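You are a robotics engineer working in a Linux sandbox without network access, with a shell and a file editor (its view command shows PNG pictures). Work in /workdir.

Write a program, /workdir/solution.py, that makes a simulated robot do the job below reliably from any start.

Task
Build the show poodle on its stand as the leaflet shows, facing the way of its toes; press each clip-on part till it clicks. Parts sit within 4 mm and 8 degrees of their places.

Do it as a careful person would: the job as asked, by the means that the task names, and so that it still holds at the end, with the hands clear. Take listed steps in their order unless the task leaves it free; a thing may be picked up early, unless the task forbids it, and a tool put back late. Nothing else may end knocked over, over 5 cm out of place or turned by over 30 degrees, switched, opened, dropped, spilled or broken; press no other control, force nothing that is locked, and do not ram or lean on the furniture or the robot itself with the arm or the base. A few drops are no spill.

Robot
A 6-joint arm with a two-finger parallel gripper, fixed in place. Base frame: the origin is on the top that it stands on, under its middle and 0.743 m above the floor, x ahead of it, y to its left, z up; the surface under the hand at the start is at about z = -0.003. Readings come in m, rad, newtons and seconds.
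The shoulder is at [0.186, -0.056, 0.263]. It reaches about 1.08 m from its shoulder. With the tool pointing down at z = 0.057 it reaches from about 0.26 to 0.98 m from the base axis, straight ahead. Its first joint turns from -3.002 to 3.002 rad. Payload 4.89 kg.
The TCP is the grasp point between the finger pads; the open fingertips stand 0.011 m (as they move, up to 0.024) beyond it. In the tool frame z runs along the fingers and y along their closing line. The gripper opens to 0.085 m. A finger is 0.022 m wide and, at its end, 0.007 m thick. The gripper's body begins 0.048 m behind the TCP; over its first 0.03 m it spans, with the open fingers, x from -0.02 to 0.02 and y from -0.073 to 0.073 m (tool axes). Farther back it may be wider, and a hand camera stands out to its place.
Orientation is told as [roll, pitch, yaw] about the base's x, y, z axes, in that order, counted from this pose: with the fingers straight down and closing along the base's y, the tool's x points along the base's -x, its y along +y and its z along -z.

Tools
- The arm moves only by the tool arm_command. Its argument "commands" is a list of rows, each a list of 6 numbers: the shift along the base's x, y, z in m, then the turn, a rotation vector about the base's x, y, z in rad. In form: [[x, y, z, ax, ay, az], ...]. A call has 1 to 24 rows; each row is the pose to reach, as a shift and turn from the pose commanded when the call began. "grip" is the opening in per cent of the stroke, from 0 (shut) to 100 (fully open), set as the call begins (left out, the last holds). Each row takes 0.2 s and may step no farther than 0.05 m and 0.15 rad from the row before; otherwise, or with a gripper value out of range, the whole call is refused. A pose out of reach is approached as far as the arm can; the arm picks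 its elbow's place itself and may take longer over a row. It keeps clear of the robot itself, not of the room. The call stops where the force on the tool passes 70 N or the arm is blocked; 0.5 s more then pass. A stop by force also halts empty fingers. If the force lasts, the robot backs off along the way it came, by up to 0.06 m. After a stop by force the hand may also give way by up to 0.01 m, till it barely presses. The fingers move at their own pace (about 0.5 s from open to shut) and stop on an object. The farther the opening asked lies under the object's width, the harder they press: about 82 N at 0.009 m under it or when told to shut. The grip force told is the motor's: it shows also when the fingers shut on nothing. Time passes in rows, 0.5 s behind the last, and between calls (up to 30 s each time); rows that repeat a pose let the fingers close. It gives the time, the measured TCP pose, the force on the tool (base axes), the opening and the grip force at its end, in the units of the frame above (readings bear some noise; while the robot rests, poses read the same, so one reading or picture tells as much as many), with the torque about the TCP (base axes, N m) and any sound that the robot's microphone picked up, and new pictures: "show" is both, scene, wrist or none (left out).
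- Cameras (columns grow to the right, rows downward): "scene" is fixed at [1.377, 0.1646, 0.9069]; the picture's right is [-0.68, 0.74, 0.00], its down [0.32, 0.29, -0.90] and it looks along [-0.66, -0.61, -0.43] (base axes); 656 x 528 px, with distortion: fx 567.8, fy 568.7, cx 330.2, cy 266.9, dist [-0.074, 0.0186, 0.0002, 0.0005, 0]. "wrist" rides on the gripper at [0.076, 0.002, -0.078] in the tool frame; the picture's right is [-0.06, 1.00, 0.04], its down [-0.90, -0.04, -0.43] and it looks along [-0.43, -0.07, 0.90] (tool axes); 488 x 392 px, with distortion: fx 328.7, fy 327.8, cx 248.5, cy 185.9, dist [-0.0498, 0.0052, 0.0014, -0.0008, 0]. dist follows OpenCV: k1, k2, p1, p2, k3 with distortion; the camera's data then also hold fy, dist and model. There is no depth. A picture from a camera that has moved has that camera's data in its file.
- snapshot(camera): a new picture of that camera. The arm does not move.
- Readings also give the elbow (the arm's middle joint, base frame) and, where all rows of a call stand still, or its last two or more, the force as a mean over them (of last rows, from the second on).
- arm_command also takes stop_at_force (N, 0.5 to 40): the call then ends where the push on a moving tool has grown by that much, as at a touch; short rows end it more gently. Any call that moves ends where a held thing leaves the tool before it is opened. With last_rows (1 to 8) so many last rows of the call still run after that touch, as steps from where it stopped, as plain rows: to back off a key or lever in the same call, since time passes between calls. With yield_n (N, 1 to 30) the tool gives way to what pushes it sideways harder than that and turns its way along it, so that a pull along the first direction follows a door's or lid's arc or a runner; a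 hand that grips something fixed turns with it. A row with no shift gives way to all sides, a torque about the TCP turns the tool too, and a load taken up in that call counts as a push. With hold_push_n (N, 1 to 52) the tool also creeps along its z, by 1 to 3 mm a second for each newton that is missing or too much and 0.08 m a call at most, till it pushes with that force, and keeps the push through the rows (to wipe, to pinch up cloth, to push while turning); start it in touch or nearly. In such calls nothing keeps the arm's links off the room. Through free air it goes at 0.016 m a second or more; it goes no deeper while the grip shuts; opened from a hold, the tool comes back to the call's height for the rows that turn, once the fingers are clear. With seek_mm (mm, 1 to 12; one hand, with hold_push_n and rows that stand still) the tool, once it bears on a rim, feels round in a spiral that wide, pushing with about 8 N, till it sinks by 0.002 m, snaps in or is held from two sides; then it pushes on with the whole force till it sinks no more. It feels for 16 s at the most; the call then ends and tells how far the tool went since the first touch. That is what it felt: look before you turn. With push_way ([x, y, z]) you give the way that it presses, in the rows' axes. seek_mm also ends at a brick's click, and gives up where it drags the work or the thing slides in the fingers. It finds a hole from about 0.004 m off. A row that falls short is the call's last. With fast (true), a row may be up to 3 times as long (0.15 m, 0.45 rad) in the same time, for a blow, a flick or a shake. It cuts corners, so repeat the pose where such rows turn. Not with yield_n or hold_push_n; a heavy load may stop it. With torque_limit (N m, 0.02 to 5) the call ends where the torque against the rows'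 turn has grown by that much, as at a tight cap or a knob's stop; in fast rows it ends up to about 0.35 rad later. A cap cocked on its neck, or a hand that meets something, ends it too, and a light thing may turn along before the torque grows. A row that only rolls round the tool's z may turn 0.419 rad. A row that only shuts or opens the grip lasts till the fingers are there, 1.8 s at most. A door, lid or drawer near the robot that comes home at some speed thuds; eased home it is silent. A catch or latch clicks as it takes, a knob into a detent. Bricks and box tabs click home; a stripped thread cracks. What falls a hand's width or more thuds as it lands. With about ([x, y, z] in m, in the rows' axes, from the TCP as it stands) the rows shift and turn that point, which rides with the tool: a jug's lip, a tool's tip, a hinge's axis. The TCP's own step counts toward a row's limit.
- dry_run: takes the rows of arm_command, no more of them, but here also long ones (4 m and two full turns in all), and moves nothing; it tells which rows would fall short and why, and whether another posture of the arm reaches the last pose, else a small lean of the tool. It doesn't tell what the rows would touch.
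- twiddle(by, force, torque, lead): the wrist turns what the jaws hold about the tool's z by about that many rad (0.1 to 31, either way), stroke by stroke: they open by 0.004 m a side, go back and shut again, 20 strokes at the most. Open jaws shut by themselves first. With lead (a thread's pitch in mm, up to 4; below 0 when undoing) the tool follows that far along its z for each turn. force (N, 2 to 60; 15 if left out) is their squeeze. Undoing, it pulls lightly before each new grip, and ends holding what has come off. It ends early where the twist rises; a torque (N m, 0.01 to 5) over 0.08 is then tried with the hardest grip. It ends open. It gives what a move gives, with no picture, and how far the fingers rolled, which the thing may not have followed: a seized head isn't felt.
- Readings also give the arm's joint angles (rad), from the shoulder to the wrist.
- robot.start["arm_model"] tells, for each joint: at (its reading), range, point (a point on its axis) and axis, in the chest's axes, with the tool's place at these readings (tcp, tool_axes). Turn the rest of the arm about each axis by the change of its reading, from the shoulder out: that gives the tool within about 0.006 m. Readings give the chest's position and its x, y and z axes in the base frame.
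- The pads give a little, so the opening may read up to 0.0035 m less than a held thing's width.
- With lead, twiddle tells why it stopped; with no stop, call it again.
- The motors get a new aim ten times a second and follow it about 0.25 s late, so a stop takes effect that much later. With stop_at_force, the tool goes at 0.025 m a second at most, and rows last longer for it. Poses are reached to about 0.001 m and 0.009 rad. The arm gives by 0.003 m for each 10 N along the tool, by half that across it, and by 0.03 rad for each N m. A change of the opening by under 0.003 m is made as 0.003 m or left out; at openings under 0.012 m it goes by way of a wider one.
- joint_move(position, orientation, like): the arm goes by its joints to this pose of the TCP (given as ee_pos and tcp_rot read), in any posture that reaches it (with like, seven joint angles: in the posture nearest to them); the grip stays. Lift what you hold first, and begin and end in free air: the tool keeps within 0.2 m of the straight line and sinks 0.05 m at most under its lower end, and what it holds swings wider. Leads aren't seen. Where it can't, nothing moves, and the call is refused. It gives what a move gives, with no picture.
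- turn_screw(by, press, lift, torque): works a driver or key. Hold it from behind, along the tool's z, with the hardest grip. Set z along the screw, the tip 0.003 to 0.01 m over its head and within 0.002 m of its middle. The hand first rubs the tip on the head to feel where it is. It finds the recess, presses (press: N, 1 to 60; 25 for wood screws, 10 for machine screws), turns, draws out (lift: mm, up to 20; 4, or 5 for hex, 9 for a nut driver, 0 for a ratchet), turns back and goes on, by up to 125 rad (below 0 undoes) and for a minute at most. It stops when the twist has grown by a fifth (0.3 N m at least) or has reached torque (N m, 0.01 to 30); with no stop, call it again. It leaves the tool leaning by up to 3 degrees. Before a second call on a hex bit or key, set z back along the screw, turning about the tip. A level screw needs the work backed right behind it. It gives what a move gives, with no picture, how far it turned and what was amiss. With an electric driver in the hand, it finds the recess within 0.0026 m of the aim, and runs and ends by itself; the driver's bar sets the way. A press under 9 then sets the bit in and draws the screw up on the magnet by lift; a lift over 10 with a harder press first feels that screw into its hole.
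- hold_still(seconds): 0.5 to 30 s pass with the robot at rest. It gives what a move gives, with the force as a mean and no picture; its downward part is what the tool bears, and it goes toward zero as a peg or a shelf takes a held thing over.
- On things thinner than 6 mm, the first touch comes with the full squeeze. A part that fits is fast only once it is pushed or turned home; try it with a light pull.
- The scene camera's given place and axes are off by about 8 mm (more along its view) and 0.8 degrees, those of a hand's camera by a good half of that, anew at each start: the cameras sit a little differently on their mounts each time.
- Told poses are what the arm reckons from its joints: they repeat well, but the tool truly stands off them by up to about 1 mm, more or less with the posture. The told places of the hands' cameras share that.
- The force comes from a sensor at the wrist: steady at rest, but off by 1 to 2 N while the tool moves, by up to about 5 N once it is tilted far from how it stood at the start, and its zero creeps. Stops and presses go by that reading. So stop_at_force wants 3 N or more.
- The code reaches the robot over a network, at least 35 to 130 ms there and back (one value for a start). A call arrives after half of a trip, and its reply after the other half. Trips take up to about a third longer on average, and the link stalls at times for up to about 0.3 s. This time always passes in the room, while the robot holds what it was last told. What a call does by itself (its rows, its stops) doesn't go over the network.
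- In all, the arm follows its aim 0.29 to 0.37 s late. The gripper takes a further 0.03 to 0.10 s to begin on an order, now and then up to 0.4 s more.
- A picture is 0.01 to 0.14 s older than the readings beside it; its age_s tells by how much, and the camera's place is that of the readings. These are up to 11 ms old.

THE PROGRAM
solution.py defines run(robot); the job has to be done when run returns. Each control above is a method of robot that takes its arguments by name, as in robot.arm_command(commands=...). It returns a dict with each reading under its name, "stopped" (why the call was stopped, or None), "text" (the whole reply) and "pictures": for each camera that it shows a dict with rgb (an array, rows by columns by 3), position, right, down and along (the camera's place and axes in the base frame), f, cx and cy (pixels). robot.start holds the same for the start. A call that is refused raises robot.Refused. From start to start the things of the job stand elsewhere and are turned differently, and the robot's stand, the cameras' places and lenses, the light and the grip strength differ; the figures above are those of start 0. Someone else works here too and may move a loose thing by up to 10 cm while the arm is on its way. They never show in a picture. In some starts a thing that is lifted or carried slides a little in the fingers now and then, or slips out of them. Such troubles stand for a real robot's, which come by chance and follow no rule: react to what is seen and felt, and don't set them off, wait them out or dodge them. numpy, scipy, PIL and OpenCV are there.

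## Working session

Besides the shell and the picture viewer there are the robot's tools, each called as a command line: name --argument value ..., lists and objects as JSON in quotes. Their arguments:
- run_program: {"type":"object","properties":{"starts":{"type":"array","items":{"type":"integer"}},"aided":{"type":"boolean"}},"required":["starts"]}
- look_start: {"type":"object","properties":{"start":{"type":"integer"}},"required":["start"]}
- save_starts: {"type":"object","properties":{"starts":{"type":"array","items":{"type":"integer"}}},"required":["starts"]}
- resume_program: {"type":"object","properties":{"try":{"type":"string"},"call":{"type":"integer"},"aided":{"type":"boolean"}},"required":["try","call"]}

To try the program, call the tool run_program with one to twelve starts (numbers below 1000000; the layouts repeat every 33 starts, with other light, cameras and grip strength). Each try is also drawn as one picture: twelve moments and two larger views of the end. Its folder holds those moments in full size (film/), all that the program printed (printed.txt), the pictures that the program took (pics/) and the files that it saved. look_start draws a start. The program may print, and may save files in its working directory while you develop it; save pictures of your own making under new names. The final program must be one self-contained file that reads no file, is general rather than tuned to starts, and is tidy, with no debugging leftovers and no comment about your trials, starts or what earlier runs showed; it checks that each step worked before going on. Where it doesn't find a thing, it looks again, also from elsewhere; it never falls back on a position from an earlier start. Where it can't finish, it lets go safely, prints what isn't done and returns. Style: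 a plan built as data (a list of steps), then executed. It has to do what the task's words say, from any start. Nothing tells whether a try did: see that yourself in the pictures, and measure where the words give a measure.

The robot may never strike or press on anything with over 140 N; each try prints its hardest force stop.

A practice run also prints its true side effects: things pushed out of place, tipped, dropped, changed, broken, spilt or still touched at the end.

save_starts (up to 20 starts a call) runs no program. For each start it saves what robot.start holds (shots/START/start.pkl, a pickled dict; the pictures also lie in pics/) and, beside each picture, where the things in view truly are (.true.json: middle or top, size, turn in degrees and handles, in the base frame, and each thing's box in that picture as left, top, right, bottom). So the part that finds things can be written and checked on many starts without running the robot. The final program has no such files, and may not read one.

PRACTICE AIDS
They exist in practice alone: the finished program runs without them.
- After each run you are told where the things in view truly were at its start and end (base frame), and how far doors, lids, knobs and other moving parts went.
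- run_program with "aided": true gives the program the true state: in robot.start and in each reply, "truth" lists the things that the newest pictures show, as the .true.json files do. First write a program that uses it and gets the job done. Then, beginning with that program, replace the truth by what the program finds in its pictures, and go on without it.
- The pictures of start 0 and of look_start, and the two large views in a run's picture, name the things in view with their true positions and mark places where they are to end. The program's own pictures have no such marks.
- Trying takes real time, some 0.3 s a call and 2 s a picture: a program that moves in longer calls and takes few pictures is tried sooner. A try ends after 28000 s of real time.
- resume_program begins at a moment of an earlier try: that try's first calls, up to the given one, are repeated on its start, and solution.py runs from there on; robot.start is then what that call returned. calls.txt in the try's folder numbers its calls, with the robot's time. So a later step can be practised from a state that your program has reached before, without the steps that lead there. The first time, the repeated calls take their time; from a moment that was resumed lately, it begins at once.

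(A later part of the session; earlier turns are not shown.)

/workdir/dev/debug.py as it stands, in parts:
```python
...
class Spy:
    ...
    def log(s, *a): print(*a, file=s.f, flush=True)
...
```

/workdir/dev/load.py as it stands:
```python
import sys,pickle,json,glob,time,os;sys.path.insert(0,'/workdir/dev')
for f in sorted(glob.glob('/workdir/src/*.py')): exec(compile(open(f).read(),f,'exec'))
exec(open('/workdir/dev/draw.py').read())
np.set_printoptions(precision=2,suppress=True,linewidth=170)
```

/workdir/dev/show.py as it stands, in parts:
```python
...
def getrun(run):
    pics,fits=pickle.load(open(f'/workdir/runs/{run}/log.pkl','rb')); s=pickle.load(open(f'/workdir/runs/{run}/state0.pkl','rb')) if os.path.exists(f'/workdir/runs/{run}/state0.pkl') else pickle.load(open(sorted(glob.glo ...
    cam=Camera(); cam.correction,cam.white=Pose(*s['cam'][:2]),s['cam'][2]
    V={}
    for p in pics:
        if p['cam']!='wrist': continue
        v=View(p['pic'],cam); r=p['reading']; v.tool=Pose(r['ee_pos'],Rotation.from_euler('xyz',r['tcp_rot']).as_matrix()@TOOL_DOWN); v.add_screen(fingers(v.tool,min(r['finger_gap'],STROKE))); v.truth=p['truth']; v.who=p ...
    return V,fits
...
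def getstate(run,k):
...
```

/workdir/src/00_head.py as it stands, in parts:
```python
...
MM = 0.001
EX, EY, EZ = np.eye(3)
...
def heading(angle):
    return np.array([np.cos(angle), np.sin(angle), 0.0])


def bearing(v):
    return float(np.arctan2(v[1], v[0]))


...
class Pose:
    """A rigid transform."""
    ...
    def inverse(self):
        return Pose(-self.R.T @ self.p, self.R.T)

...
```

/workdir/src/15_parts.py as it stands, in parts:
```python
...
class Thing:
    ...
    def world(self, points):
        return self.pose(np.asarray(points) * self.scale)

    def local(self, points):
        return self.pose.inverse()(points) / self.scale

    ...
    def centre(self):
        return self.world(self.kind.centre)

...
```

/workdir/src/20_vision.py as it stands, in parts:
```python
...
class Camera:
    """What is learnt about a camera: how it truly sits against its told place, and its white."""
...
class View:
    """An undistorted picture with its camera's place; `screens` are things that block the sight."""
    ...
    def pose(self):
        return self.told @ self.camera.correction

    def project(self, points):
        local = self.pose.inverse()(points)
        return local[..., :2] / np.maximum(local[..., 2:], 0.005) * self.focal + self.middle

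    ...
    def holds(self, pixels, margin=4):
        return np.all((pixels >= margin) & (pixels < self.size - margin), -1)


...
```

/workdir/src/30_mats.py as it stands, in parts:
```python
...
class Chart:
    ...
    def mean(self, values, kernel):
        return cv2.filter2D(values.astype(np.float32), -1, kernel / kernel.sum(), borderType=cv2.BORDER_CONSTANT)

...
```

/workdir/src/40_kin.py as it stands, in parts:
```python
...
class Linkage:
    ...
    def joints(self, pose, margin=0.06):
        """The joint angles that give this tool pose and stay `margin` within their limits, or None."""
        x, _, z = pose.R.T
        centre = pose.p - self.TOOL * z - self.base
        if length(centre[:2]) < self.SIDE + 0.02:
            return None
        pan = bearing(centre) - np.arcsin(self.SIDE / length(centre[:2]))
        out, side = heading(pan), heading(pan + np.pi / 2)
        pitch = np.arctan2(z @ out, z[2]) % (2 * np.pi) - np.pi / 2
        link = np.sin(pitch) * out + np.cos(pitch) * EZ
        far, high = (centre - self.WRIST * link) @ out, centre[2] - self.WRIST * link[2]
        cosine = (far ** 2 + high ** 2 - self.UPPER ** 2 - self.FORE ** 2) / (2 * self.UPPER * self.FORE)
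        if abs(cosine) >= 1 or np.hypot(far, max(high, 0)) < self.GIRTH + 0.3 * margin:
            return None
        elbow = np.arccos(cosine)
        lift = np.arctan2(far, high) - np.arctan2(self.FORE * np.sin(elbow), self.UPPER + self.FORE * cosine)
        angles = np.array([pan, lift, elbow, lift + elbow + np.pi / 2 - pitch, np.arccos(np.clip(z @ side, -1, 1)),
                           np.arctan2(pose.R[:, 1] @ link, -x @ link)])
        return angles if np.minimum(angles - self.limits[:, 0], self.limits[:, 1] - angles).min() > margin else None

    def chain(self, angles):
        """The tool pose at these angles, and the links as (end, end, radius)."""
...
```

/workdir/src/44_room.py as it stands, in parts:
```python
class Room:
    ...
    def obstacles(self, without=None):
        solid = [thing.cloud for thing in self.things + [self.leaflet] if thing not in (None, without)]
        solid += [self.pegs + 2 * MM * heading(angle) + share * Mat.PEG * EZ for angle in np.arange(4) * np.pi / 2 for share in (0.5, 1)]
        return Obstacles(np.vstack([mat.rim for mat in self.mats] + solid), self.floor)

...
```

```bash
cd /workdir && cat > /tmp/l1.py <<'E'
__name__='x'; exec(open('/workdir/dev/show.py').read())
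np.set_printoptions(precision=1,suppress=True,linewidth=200)
def info(run,k,n,pos=None):
    b=getstate(run,k); pics,fits=pickle.load(open(f'/workdir/runs/{run}/log.pkl','rb'))
    p=[p for p in pics if p['n']==n][0]; b.arm.reading=p['reading']; tool=b.arm.pose
    if pos is not None: tool=Pose(np.array(pos)*MM,tool.R)
    j=b.arm.linkage.joints(tool,0); links=b.arm.linkage.chain(j)[1]
    print(run,n,'joints',np.round(j,2).tolist())
    for name,ob in (('leaflet',cKDTree(b.room.leaflet.cloud)),('all',b.room.obstacles().tree)):
      for i,(a,c,r) in enumerate(links):
        P=np.linspace(a,c,60); d,ix=ob.query(P); m=d.argmin()
        if d[m]<0.11: print('  ',name,i,'dist %.1f'%(d[m]*1e3),'at %.2f'%(m/59),'r',r,'leaflet local',b.room.leaflet.local(ob.data[ix[m]])*1e3, 'pt',P[m]*1e3)
    T=[u for p in pics for u in (p['truth'] or []) if 'leaf' in u['name']]
    if T: print(T[0])
    L=b.room.leaflet; print('model',L.centre*1e3,np.ptp(L.kind.points,axis=0)*1e3,np.degrees(bearing(L.pose.R[:,0])))
info('021_start25',4,270); info('021_start25',4,270,[408,-842.5,36])
info('021_start32',6,406); info('021_start32',6,406,[110.4,-781.6,20.7])
E
python3 /tmp/l1.py; grep -n "^STEP" runs/021_start25/trace.txt | head -8;  grep -n "^STEP" runs/021_start8/trace.txt | tail -5; sed -n 1110,1125p runs/021_start8/trace.txt | cut -c1-200; sed -n 912,925p runs/021_start6/trace.txt | cut -c1-200
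```

```text
021_start25 270 joints [-1.45, 1.39, 0.32, 1.59, 1.14, -2.96]
   leaflet 0 dist 67.0 at 0.66 r 0.052 leaflet local [220.5 149.6 268.7] pt [ 229.4 -258.1  314.9]
   leaflet 1 dist 77.7 at 0.25 r 0.058 leaflet local [ 91.9 153.4 268.7] pt [ 211.  -402.9  341.5]
   leaflet 3 dist 82.1 at 0.90 r 0.045 leaflet local [-220.5  162.6  268.7] pt [ 271.6 -786.7  287.8]
   leaflet 4 dist 61.0 at 0.00 r 0.045 leaflet local [-220.5  149.6  268.7] pt [ 284.3 -760.2  290.7]
   all 0 dist 67.0 at 0.66 r 0.052 leaflet local [220.5 149.6 268.7] pt [ 229.4 -258.1  314.9]
   all 1 dist 77.7 at 0.25 r 0.058 leaflet local [ 91.9 153.4 268.7] pt [ 211.  -402.9  341.5]
   all 3 dist 82.1 at 0.90 r 0.045 leaflet local [-220.5  162.6  268.7] pt [ 271.6 -786.7  287.8]
   all 4 dist 61.0 at 0.00 r 0.045 leaflet local [-220.5  149.6  268.7] pt [ 284.3 -760.2  290.7]
model [ 286.4 -479.   129.5] [441.  199.6 268.7] 101.41550253634284
021_start25 270 joints [-1.44, 1.41, 0.34, 1.63, 1.13, -2.95]
   leaflet 0 dist 64.9 at 0.66 r 0.052 leaflet local [220.5 149.6 268.7] pt [ 232.7 -257.1  308.8]
   leaflet 1 dist 68.5 at 0.29 r 0.058 leaflet local [ 91.9 153.4 268.7] pt [ 211.6 -403.2  332.3]
   leaflet 2 dist 108.9 at 0.47 r 0.044 leaflet local [-85.6 163.2 263.9] pt [ 137.8 -597.6  300.4]
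   leaflet 3 dist 76.7 at 0.85 r 0.045 leaflet local [-220.5  162.6  268.7] pt [ 273.5 -784.6  265.1]
   leaflet 4 dist 53.9 at 0.00 r 0.045 leaflet local [-220.5  149.6  268.7] pt [ 293.6 -756.9  267.9]
   all 0 dist 64.9 at 0.66 r 0.052 leaflet local [220.5 149.6 268.7] pt [ 232.7 -257.1  308.8]
   all 1 dist 68.5 at 0.29 r 0.058 leaflet local [ 91.9 153.4 268.7] pt [ 211.6 -403.2  332.3]
   all 2 dist 108.9 at 0.47 r 0.044 leaflet local [-85.6 163.2 263.9] pt [ 137.8 -597.6  300.4]
   all 3 dist 76.7 at 0.85 r 0.045 leaflet local [-220.5  162.6  268.7] pt [ 273.5 -784.6  265.1]
   all 4 dist 53.9 at 0.00 r 0.045 leaflet local [-220.5  149.6  268.7] pt [ 293.6 -756.9  267.9]
model [ 286.4 -479.   129.5] [441.  199.6 268.7] 101.41550253634284
021_start32 406 joints [-1.81, 1.31, 0.5, 1.25, 1.19, -2.52]
   leaflet 0 dist 72.5 at 0.61 r 0.052 leaflet local [218.1 150.3 268.3] pt [ 135.8 -275.9  329.9]
   leaflet 4 dist 109.5 at 0.00 r 0.045 leaflet local [-218.1  163.3  268.3] pt [  10.5 -780.2  292.7]
   all 0 dist 72.5 at 0.61 r 0.052 leaflet local [218.1 150.3 268.3] pt [ 135.8 -275.9  329.9]
   all 4 dist 109.5 at 0.00 r 0.045 leaflet local [-218.1  163.3  268.3] pt [  10.5 -780.2  292.7]
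model [ 196.2 -520.8  133.3] [436.1 200.3 268.3] 83.71432355934402
021_start32 406 joints [-1.8, 1.29, 0.58, 1.31, 1.18, -2.51]
   leaflet 0 dist 75.7 at 0.61 r 0.052 leaflet local [218.1 150.3 268.3] pt [ 138.2 -274.2  334. ]
   leaflet 3 dist 109.9 at 1.00 r 0.045 leaflet local [-218.1  164.6  258. ] pt [  13.7 -793.4  263.8]
   leaflet 4 dist 96.4 at 0.00 r 0.045 leaflet local [-218.1  163.3  268.3] pt [  18.5 -772.7  277. ]
   all 0 dist 75.7 at 0.61 r 0.052 leaflet local [218.1 150.3 268.3] pt [ 138.2 -274.2  334. ]
   all 3 dist 109.9 at 1.00 r 0.045 leaflet local [-218.1  164.6  258. ] pt [  13.7 -793.4  263.8]
   all 4 dist 96.4 at 0.00 r 0.045 leaflet local [-218.1  163.3  268.3] pt [  18.5 -772.7  277. ]
model [ 196.2 -520.8  133.3] [436.1 200.3 268.3] 83.71432355934402
67:STEP 0 ankle cuff call 67 t 85 cpu 41
115:STEP 1 ankle cuff call 105 t 168 cpu 46
166:STEP 2 ankle cuff call 146 t 220 cpu 50
218:STEP 3 ankle cuff call 188 t 276 cpu 53
299:STEP 4 hind leg call 259 t 375 cpu 59
418:STEP 5 hind leg call 360 t 535 cpu 72
524:STEP 6 foreleg call 454 t 681 cpu 83
629:STEP 7 foreleg call 540 t 805 cpu 95
1070:STEP 14 ear call 864 t 1302 cpu 139
1176:STEP 15 topknot call 951 t 1442 cpu 151
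1225:STEP 16 tail call 990 t 1496 cpu 156
1314:STEP 17 pompom call 1066 t 1617 cpu 167
1366:STEP 18 inspect call 1110
  #900 t1359 3 [ 0.  0. 20.]  -> [ 394.  -300.4   63.9] F [1.4, -2.2, -3.0] gap 18.7/59 
  #901 pic check_load
 load d [-0.2  0.3 -0.2] base d [-0.3  0.2 -0.2] rot [ 0.  -0.1  0.1] slant 60.4 agree 0.96 err [ 0.3 -0.6  0.4] truetilt 85
 fit
 set_down
  #903 t1367 20 [  8.9 -17.3 -12.9]  -> [ 402.8 -317.7   50.5] F [1.8, 1.1, 1.0] gap 18.7/59 
  #904 pic set_down
 load d [0.1 0.1 0.2] base d [0.  0.1 0.1] rot [ 0.  -0.3  0. ] slant 60.7 agree 0.96 err [0.4 0.3 0.1] truetilt 1
 home [ 402.9 -318.    26. ]
  #905 t1369 7 [  0.1  -0.3 -20.5] {'stop_at_force': 5} -> [ 403.1 -317.9   30.4] F [2.0, 0.9, 1.2] gap 18.7/59 
  #906 t1372 7 [-0.2 -0.1 -5.9] {'stop_at_force': 3} -> [ 405.6 -319.4   27.2] F [1.7, 1.8, 1.2] gap 18.7/59 {'the forearm leant on something, up to 35 N': '', 'hardest press of base, trunk or arm so 
 let_go
  #907 t1373 3 [0. 0. 0.] {'grip': 38.1} -> [ 404.7 -319.8   27.5] F [1.4, 1.7, 1.5] gap 32.8/0 {'the forearm leant on something, up to 35 N': '', 'hardest press of base, trunk or arm so far': '35 N'}
  #908 t1375 6 [ 29.5 -29.5  23.7]  -> [ 432.4 -347.2   48.1] F [0.9, 1.6, 1.0] gap 32.8/0 {'the forearm leant on something, up to 32 N': '', 'hardest press of base, trunk or arm so far': '35 N'}
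  #910 t1379 17 [-40.9  24.4  34.2] {'grip': 100.0} -> [ 391.8 -323.4   82. ] F [1.7, -0.3, -0.1] gap 85.1/0 {'hardest press of base, trunk or arm so far': '35 N'}
  #911 pic look
 fit
 set_down
  #883 t1506 21 [86.4  2.8 28.5]  -> [ 540.8 -638.5   90.7] F [3.2, 0.7, 0.4] gap 19.1/33 
  #884 t1507 1 [0. 0. 0.]  -> [ 540.8 -638.4   90.9] F [3.0, 0.6, 0.6] gap 19.1/33 
  #885 pic set_down
 load d [-0.2  0.1  0.1] base d [-0.3  0.1 -0.1] rot [ 0.  -0.5  0.1] slant 67.6 agree 0.99 err [0.7 0.5 0.4] truetilt 1
 home [ 541.  -638.8   66. ]
  #886 t1509 7 [  0.2  -0.4 -20.9] {'stop_at_force': 5} -> [ 541.4 -638.8   69.9] F [3.4, 0.5, -0.1] gap 19.1/33 
  #887 t1512 7 [-0.4 -0.  -5.4] {'stop_at_force': 3} -> [ 541.3 -639.2   65.4] F [3.3, 0.3, 1.7] gap 19.1/33 {'stopped': 'row 7:force'}
 let_go
  #888 t1514 3 [0. 0. 0.] {'grip': 36.1} -> [ 541.3 -639.2   65.4] F [3.1, 0.5, 1.0] gap 30.8/0 
  #889 t1516 6 [-31.1 -31.7  18.1]  -> [ 520.5 -668.   103.8] F [3.3, 0.3, 0.6] gap 30.8/0 {'stopped': 'stopped in row 6: the arm was blocked (upper arm on something outside); the commanded pose is no
  #891 t1522 21 [47.8 27.2 15.8] {'grip': 100.0} -> [ 568.5 -640.5  119.5] F [-0.5, -0.1, -0.2] gap 85.0/0 {'the upper arm leant on something, up to 15 N': '', 'hardest press of base, trunk or arm so 
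  #892 t1522 1 [0. 0. 0.] {'grip': 100.0} -> [ 568.5 -640.7  119.6] F [-0.5, -0.2, -0.1] gap 85.0/0 {'hardest press of base, trunk or arm so far': '75 N', 'stops so far': 1}
```

```bash
cd /workdir && cat > /tmp/l2.py <<'E'
__name__='x'; exec(open('/workdir/dev/show.py').read())
rows=[]
for run in sys.argv[1:]:
    V,fits=getrun(run); b=getstate(run,0); L=b.room.leaflet
    vs=[v for v in V.values() if v.who[-2]=='from_above']
    P=L.kind.points; h=P[:,0].max(); top=P[:,2].max()
    sec=np.array([P[P[:,2]<1e-6][:,1].min(),0]),np.array([P[P[:,2]>top-1e-6][:,1].min(),top]),np.array([P[P[:,2]>top-1e-6][:,1].max(),top]),np.array([P[P[:,2]<1e-6][:,1].max(),0])
    E=[((x,*sec[i]),(x,*sec[(i+1)%4])) for x in (-h,h) for i in range(4)]+[((-h,*s),(h,*s)) for s in sec]
    ims=[]
    pics,_=pickle.load(open(f'/workdir/runs/{run}/log.pkl','rb'))
    sv=View(b.arm.robot.start['pictures']['scene'],Camera())
    for v in [vs[4],vs[6],sv]:
        im=v.rgb.clip(0,255)[...,::-1].astype(np.uint8).copy()
        for a,c in E:
            Q=L.world(np.linspace(a,c,40)); px=v.project(Q)
            for p in px[v.holds(px)]: cv2.circle(im,tuple(int(x) for x in p.round()),1,(255,0,0),-1)
        if v is sv:
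            c=v.project(L.centre[None])[0].astype(int); x0=max(c[0]-122,0); y0=max(c[1]-98,0); im=im[y0:y0+196,x0:x0+244]
        ims.append(cv2.resize(im,(488,392)))
    rows.append(np.hstack(ims))
cv2.imwrite('/tmp/a.png',np.vstack(rows))
E
python3 /tmp/l2.py 021_start25 021_start32 021_start6 021_start8
```

```text
bash:  6678 Killed                     python3 /tmp/l2.py 021_start25 021_start32 021_start6 021_start8
```

View /tmp/a.png

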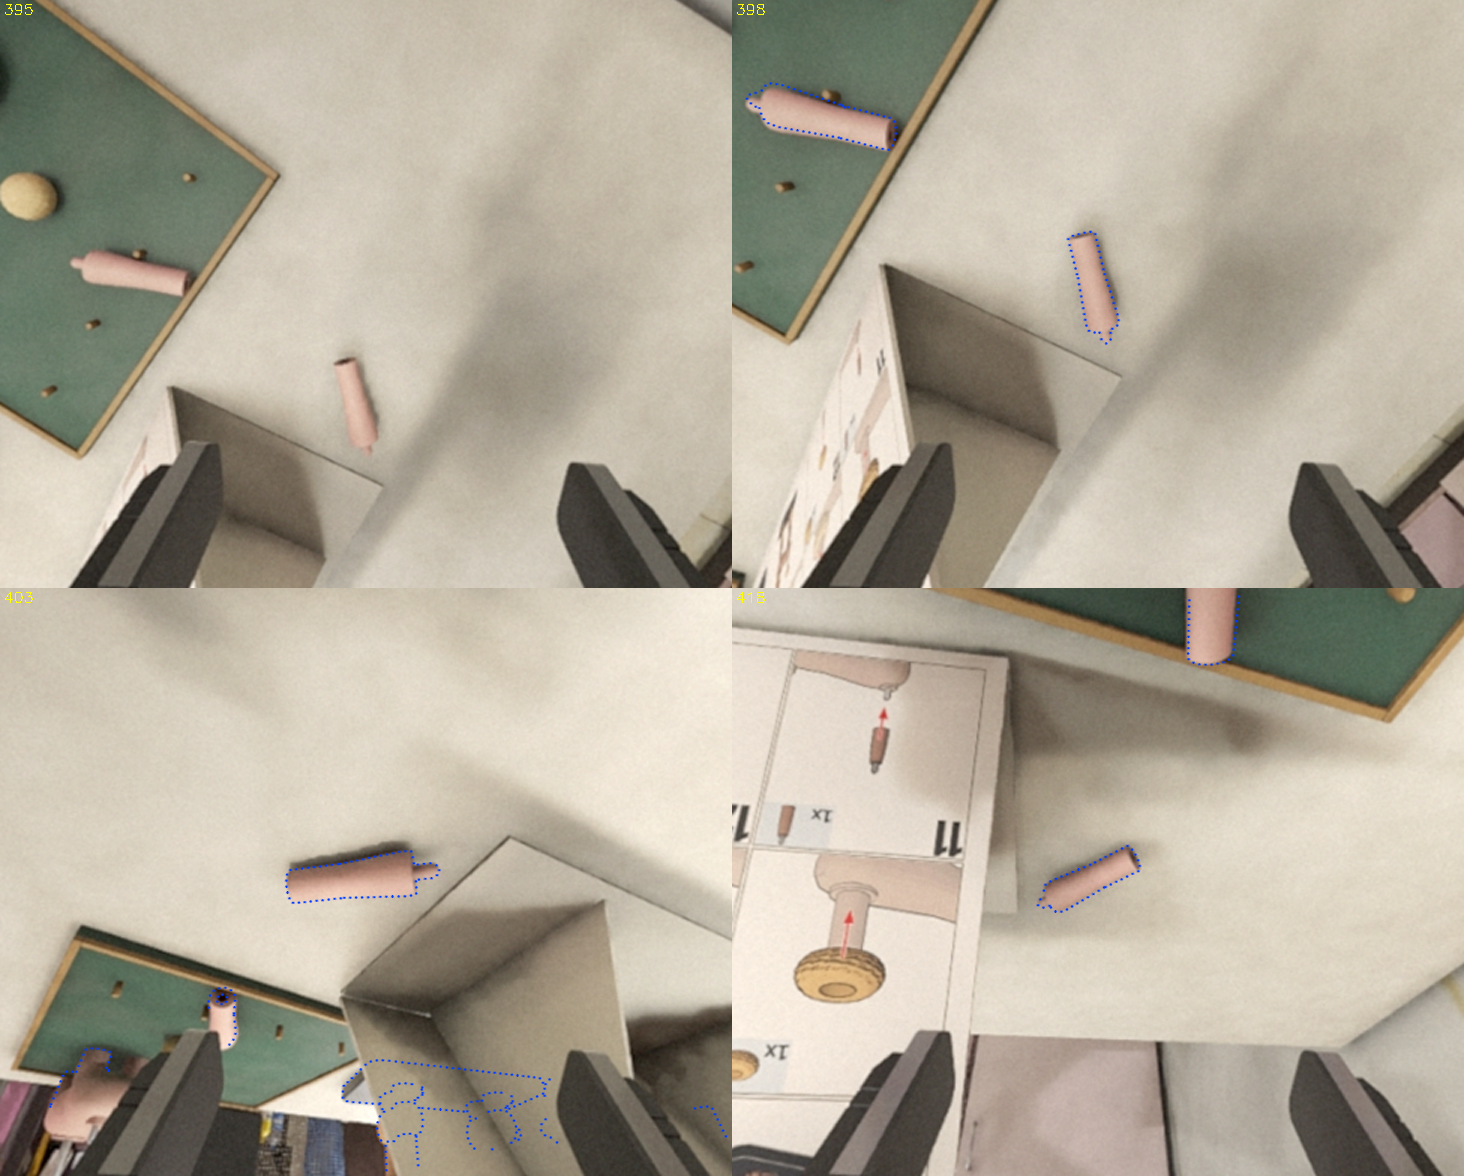

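```bash
cd /workdir && sed -i "s/V,fits=getrun(run); b=getstate(run,0); L=b.room.leaflet/b=getstate(run,0); L=b.room.leaflet/; s/    vs=\[v for v in V.values() if v.who\[-2\]=='from_above'\]/    vs=tour(run)[0]; vs[0].camera.correction=b.arm.camera.correction/; /pics,_=pickle/d" /tmp/l2.py && python3 /tmp/l2.py 021_start25 021_start32 021_start6 021_start8; free -m; nproc
```

```text
               total        used        free      shared  buff/cache   available
Mem:            3984         423        2953          13         829        3561
Swap:              0           0           0
2
```

View /tmp/a.png

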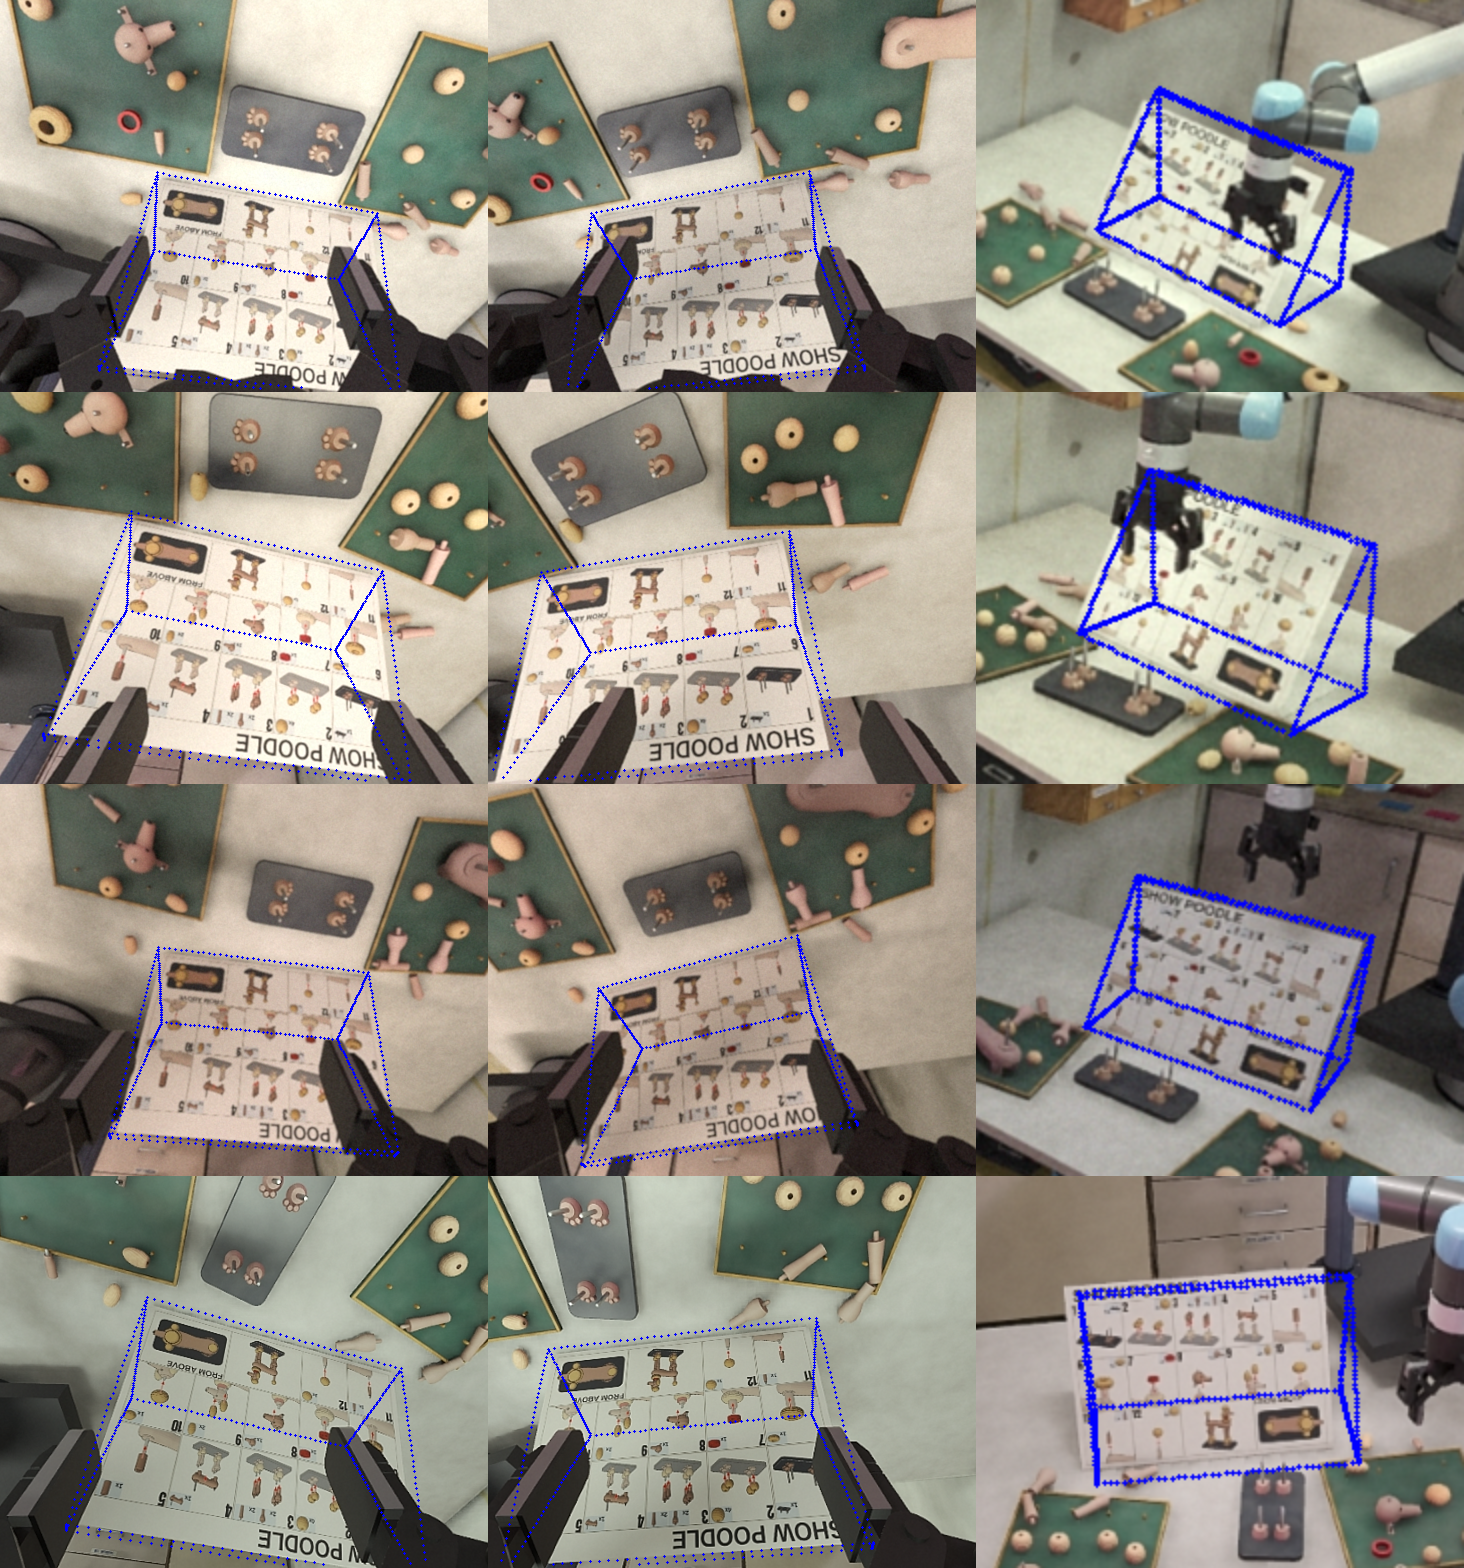

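```bash
cd /workdir && cat > /tmp/l3.py <<'E'
__name__='x'; exec(open('/workdir/dev/show.py').read())
import re
np.set_printoptions(precision=1,suppress=True,linewidth=200)
def frames(lk,j):
    pan,lift,elbow=j[:3]; out,side=heading(pan),heading(pan+np.pi/2)
    up=np.sin(lift)*out+np.cos(lift)*EZ; fo=np.sin(lift+elbow)*out+np.cos(lift+elbow)*EZ
    return Pose(lk.base,np.c_[up,side,np.cross(up,side)]),Pose(lk.base+lk.UPPER*up,np.c_[fo,side,np.cross(fo,side)])
def edge(L):
    P=L.kind.points; top=P[:,2].max(); y=P[P[:,2]>top-1e-6][:,1].mean()
    return L.world(np.linspace((-.213,y,top-.002),(.213,y,top-.002),80))
EV=[('021_start25',4,270,None),('021_start25',4,270,[408,-842.5,36]),('021_start6',7,885,[520.5,-668,103.8]),('021_start8',14,904,[405.6,-319.4,27.2])]
ims=[np.full((500,1400,3),255,np.uint8) for _ in range(2)]
def plot(im,Q,col,r=1):
    Q=Q*1e3
    for q in Q:
        if -60<q[0]<490 and abs(q[2])<120 and -120<q[1]<270:
            cv2.circle(im,(int(250+q[1]*1.5),int(200-q[2]*1.5)),r,col,-1)
            if (40<q[1]<220) if im is ims[0] else (-50<q[1]<80): cv2.circle(im,(int(750+q[0]*1.3),int(200-q[2]*1.5)),r,col,-1)
for run in sorted(glob.glob('runs/021*')+glob.glob('runs/019*')):
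    run=run[5:]
    if not os.path.exists(f'runs/{run}/log.pkl') or not os.path.exists(f'runs/{run}/state0.pkl'): continue
    b=getstate(run,0); pics,fits=pickle.load(open(f'/workdir/runs/{run}/log.pkl','rb')); E=edge(b.room.leaflet)
    for p in pics:
        if any('leant' in k for k in p['reading']): continue
        b.arm.reading=p['reading']
        for im,F in zip(ims,frames(b.arm.linkage,b.arm.joints)): plot(im,F.inverse()(E),(180,180,180))
for (run,k,n,pos),col in zip(EV,[(0,0,255),(0,128,255),(255,0,0),(0,160,0)]):
    b=getstate(run,k); pics,fits=pickle.load(open(f'/workdir/runs/{run}/log.pkl','rb'))
    b.arm.reading=[p for p in pics if p['n']==n][0]['reading']; tool=b.arm.pose
    if pos is not None: tool=Pose(np.array(pos)*MM,tool.R)
    j=b.arm.linkage.joints(tool,0); print(run,j.round(2).tolist(), b.arm.reading['joint angles'], b.arm.reading['elbow'],frames(b.arm.linkage,j)[1].p.round(4).tolist())
    for im,F in zip(ims,frames(b.arm.linkage,j)): plot(im,F.inverse()(edge(b.room.leaflet)),col,2)
cv2.circle(ims[0],(250+207,200),78,(0,0,0)); cv2.circle(ims[1],(250,200),66,(0,0,0))
for im in ims:
    for y in range(-100,300,50): cv2.putText(im,str(y),(int(240+y*1.5),420),0,.4,(0,0,0))
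    for x in range(0,500,100): cv2.putText(im,str(x),(int(740+x*1.3),420),0,.4,(0,0,0))
    for z in range(-120,10,20): cv2.putText(im,str(z),(5,int(204-z*1.5)),0,.4,(0,0,0)); cv2.line(im,(40,int(200-z*1.5)),(1400,int(200-z*1.5)),(220,220,220))
cv2.imwrite('/tmp/a.png',np.vstack(ims))
E
python3 /tmp/l3.py
```

```text
021_start25 [-1.45, 1.39, 0.32, 1.59, 1.14, -2.96] [-1.454, 1.386, 0.0, 0.321, 1.59, 1.134, -2.962] [0.1159, -0.4141, 0.3409] [0.1088, -0.4149, 0.3415]
021_start25 [-1.44, 1.41, 0.34, 1.63, 1.13, -2.95] [-1.454, 1.386, 0.0, 0.321, 1.59, 1.134, -2.962] [0.1159, -0.4141, 0.3409] [0.1141, -0.4158, 0.3323]
021_start6 [-1.37, 1.44, 0.23, 0.75, 0.7, 0.52] [-1.34, 1.321, 0.0, 0.52, 0.934, 0.679, 0.546] [0.161, -0.399, 0.368] [0.1437, -0.4131, 0.318]
021_start8 [-0.96, 0.94, 1.43, 1.33, 1.72, -0.09] [-0.96, 0.892, 0.0, 1.445, 1.297, 1.717, -0.091] [0.256, -0.2669, 0.53] [0.2569, -0.2799, 0.515]
```

View /tmp/a.png

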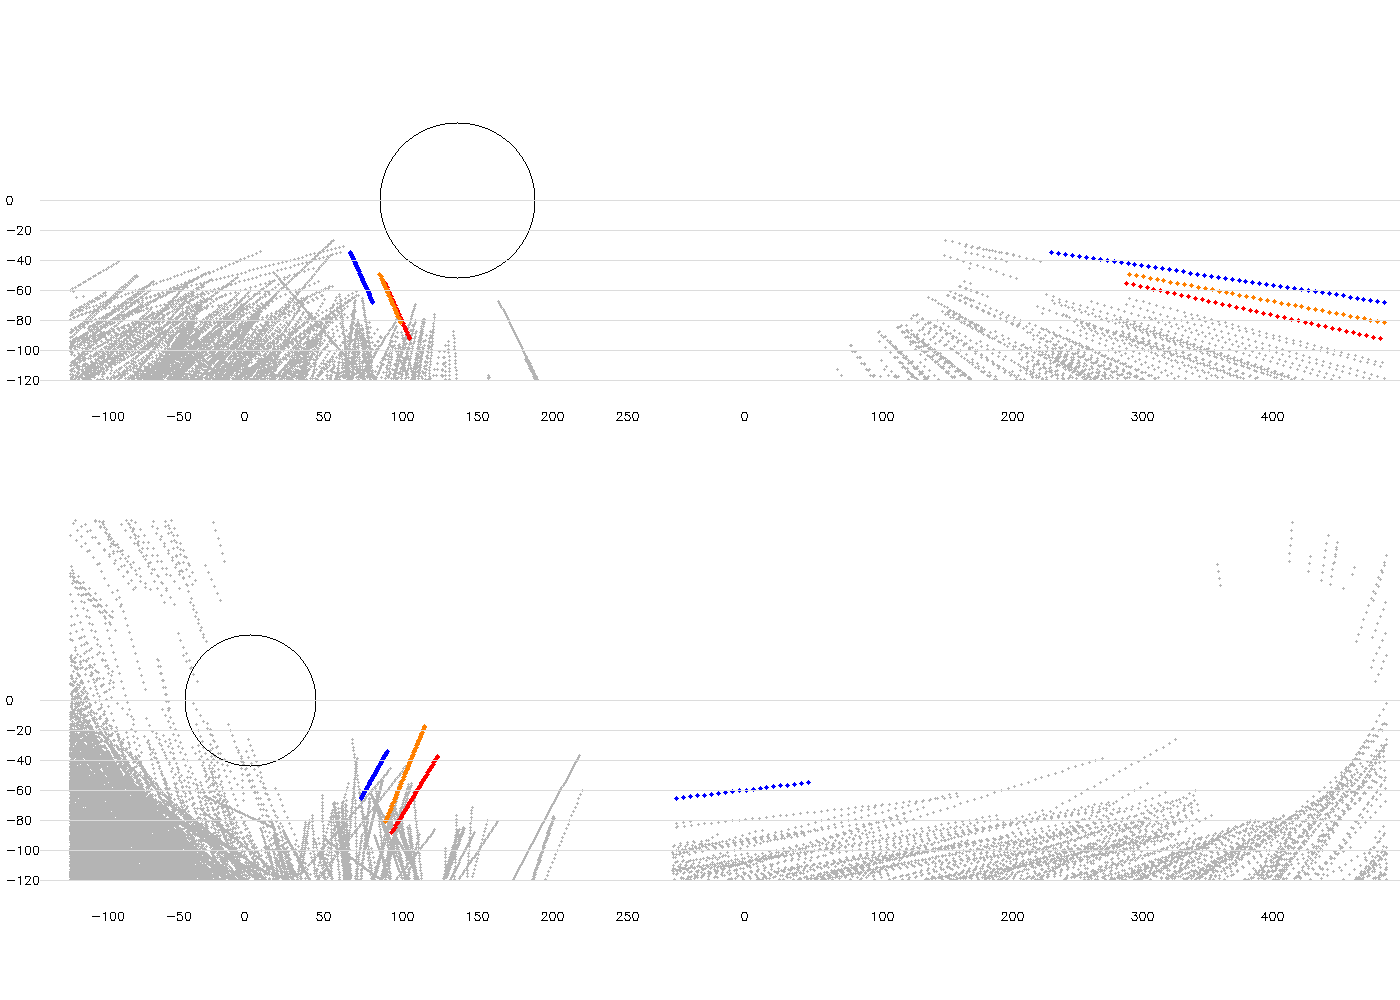

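```bash
cd /workdir && cat > /tmp/l4.py <<'E'
exec(open('/tmp/l3.py').read().split('EV=')[0])
run,k,n,pos=('021_start8',14,904,[405.6,-319.4,27.2])
b=getstate(run,k); pics,fits=pickle.load(open(f'/workdir/runs/{run}/log.pkl','rb'))
b.arm.reading=[p for p in pics if p['n']==n][0]['reading']; tool=Pose(np.array(pos)*MM,b.arm.pose.R)
j=b.arm.linkage.joints(tool,0); F=frames(b.arm.linkage,j)[1]
for t in b.room.built+[b.room.leaflet]:
    q=F.inverse()(t.cloud)*1e3; s=np.clip(q[:,0]/392,0,1); d=np.maximum(np.hypot(q[:,0]-392*s,q[:,2])-(58-16*s),np.abs(q[:,1]-10)-62)
    print(t.kind.name,round(d.min(),1),q[d.argmin()], [round(cKDTree(t.cloud).query(np.linspace(a,c,30))[0].min()*1e3) for a,c,r in b.arm.linkage.chain(j)[1]])
print(b.arm.robot.start['arm_model'])
E
python3 /tmp/l4.py
```

```text
stand 125.4 [ 511.3    3.3 -117.5] [504, 486, 167, 167, 162, 124]
ankle cuff 145.5 [ 529.6  -29.7 -127.4] [566, 545, 189, 188, 184, 151]
ankle cuff 145.5 [ 526.3    8.6 -130.8] [549, 536, 187, 187, 166, 120]
ankle cuff 156.3 [ 481.1  -77.7 -177.1] [533, 510, 211, 205, 255, 190]
ankle cuff 162.2 [ 469.6  -48.5 -188.9] [513, 501, 209, 206, 241, 167]
hind leg 76.9 [485.6 -26.1 -73.3] [518, 492, 122, 119, 157, 137]
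hind leg 76.2 [476.4   2.2 -82.8] [500, 482, 118, 118, 136, 106]
foreleg 96.9 [ 425.6  -77.4 -134.8] [488, 452, 159, 150, 238, 187]
foreleg 106.3 [ 414.1  -48.2 -146.6] [467, 440, 156, 151, 223, 163]
body 24.7 [449.9  -4.7 -33.2] [408, 362, 67, 67, 125, 111]
neck 36.6 [366.8 -64.3 -79.6] [413, 370, 99, 93, 208, 188]
mane ring 42.9 [390.2 -65.2 -84.9] [418, 381, 101, 93, 198, 175]
collar 39.2 [376.4 -64.7 -81.8] [415, 375, 100, 92, 205, 191]
head 8.1 [340.4 -60.1 -52.2] [383, 334, 76, 77, 192, 189]
ear 30.0 [356.5 -82.  -60.4] [414, 357, 99, 91, 226, 232]
leaflet 142.4 [ 168.9 -193.8 -193.5] [307, 295, 265, 280, 356, 258]
{'at': [-0.80163, 0.244, 0.0, 1.6366, 1.88042, 1.57115, -0.80163], 'range': [[-2.96706, 2.96706], [-1.65806, 1.95477], [0.0, 0.0], [0.03491, 2.86234], [-1.15192, 4.76475], [-2.96706, 2.96706], [-3.05433, 3.05433]], 'point': [[0.06, 0.0, 0.0], [0.1591, 0.096, 0.0], [0.1591, 0.096, 0.0], [0.1364, -0.0689, 0.4125], [0.3961, -0.3371, 0.293], [0.4874, -0.2488, 0.293], [0.5569, -0.3206, 0.1929]], 'axis': [[0.0, 0.0, 1.0], [0.7184, 0.6956, 0.0], [0.0, 0.0, 0.0], [0.7184, 0.6956, 0.0], [-0.7184, -0.6956, 0.0], [-0.6956, 0.7184, 0.0001], [-0.0004, -0.0002, -1.0]], 'slides': [False, False, False, False, False, False, False], 'tcp': [0.5568, -0.3206, 0.0509], 'tool_axes': [[-1.0, -0.0001, 0.0004], [-0.0001, 1.0, -0.0002], [-0.0004, -0.0002, -1.0]]}
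```

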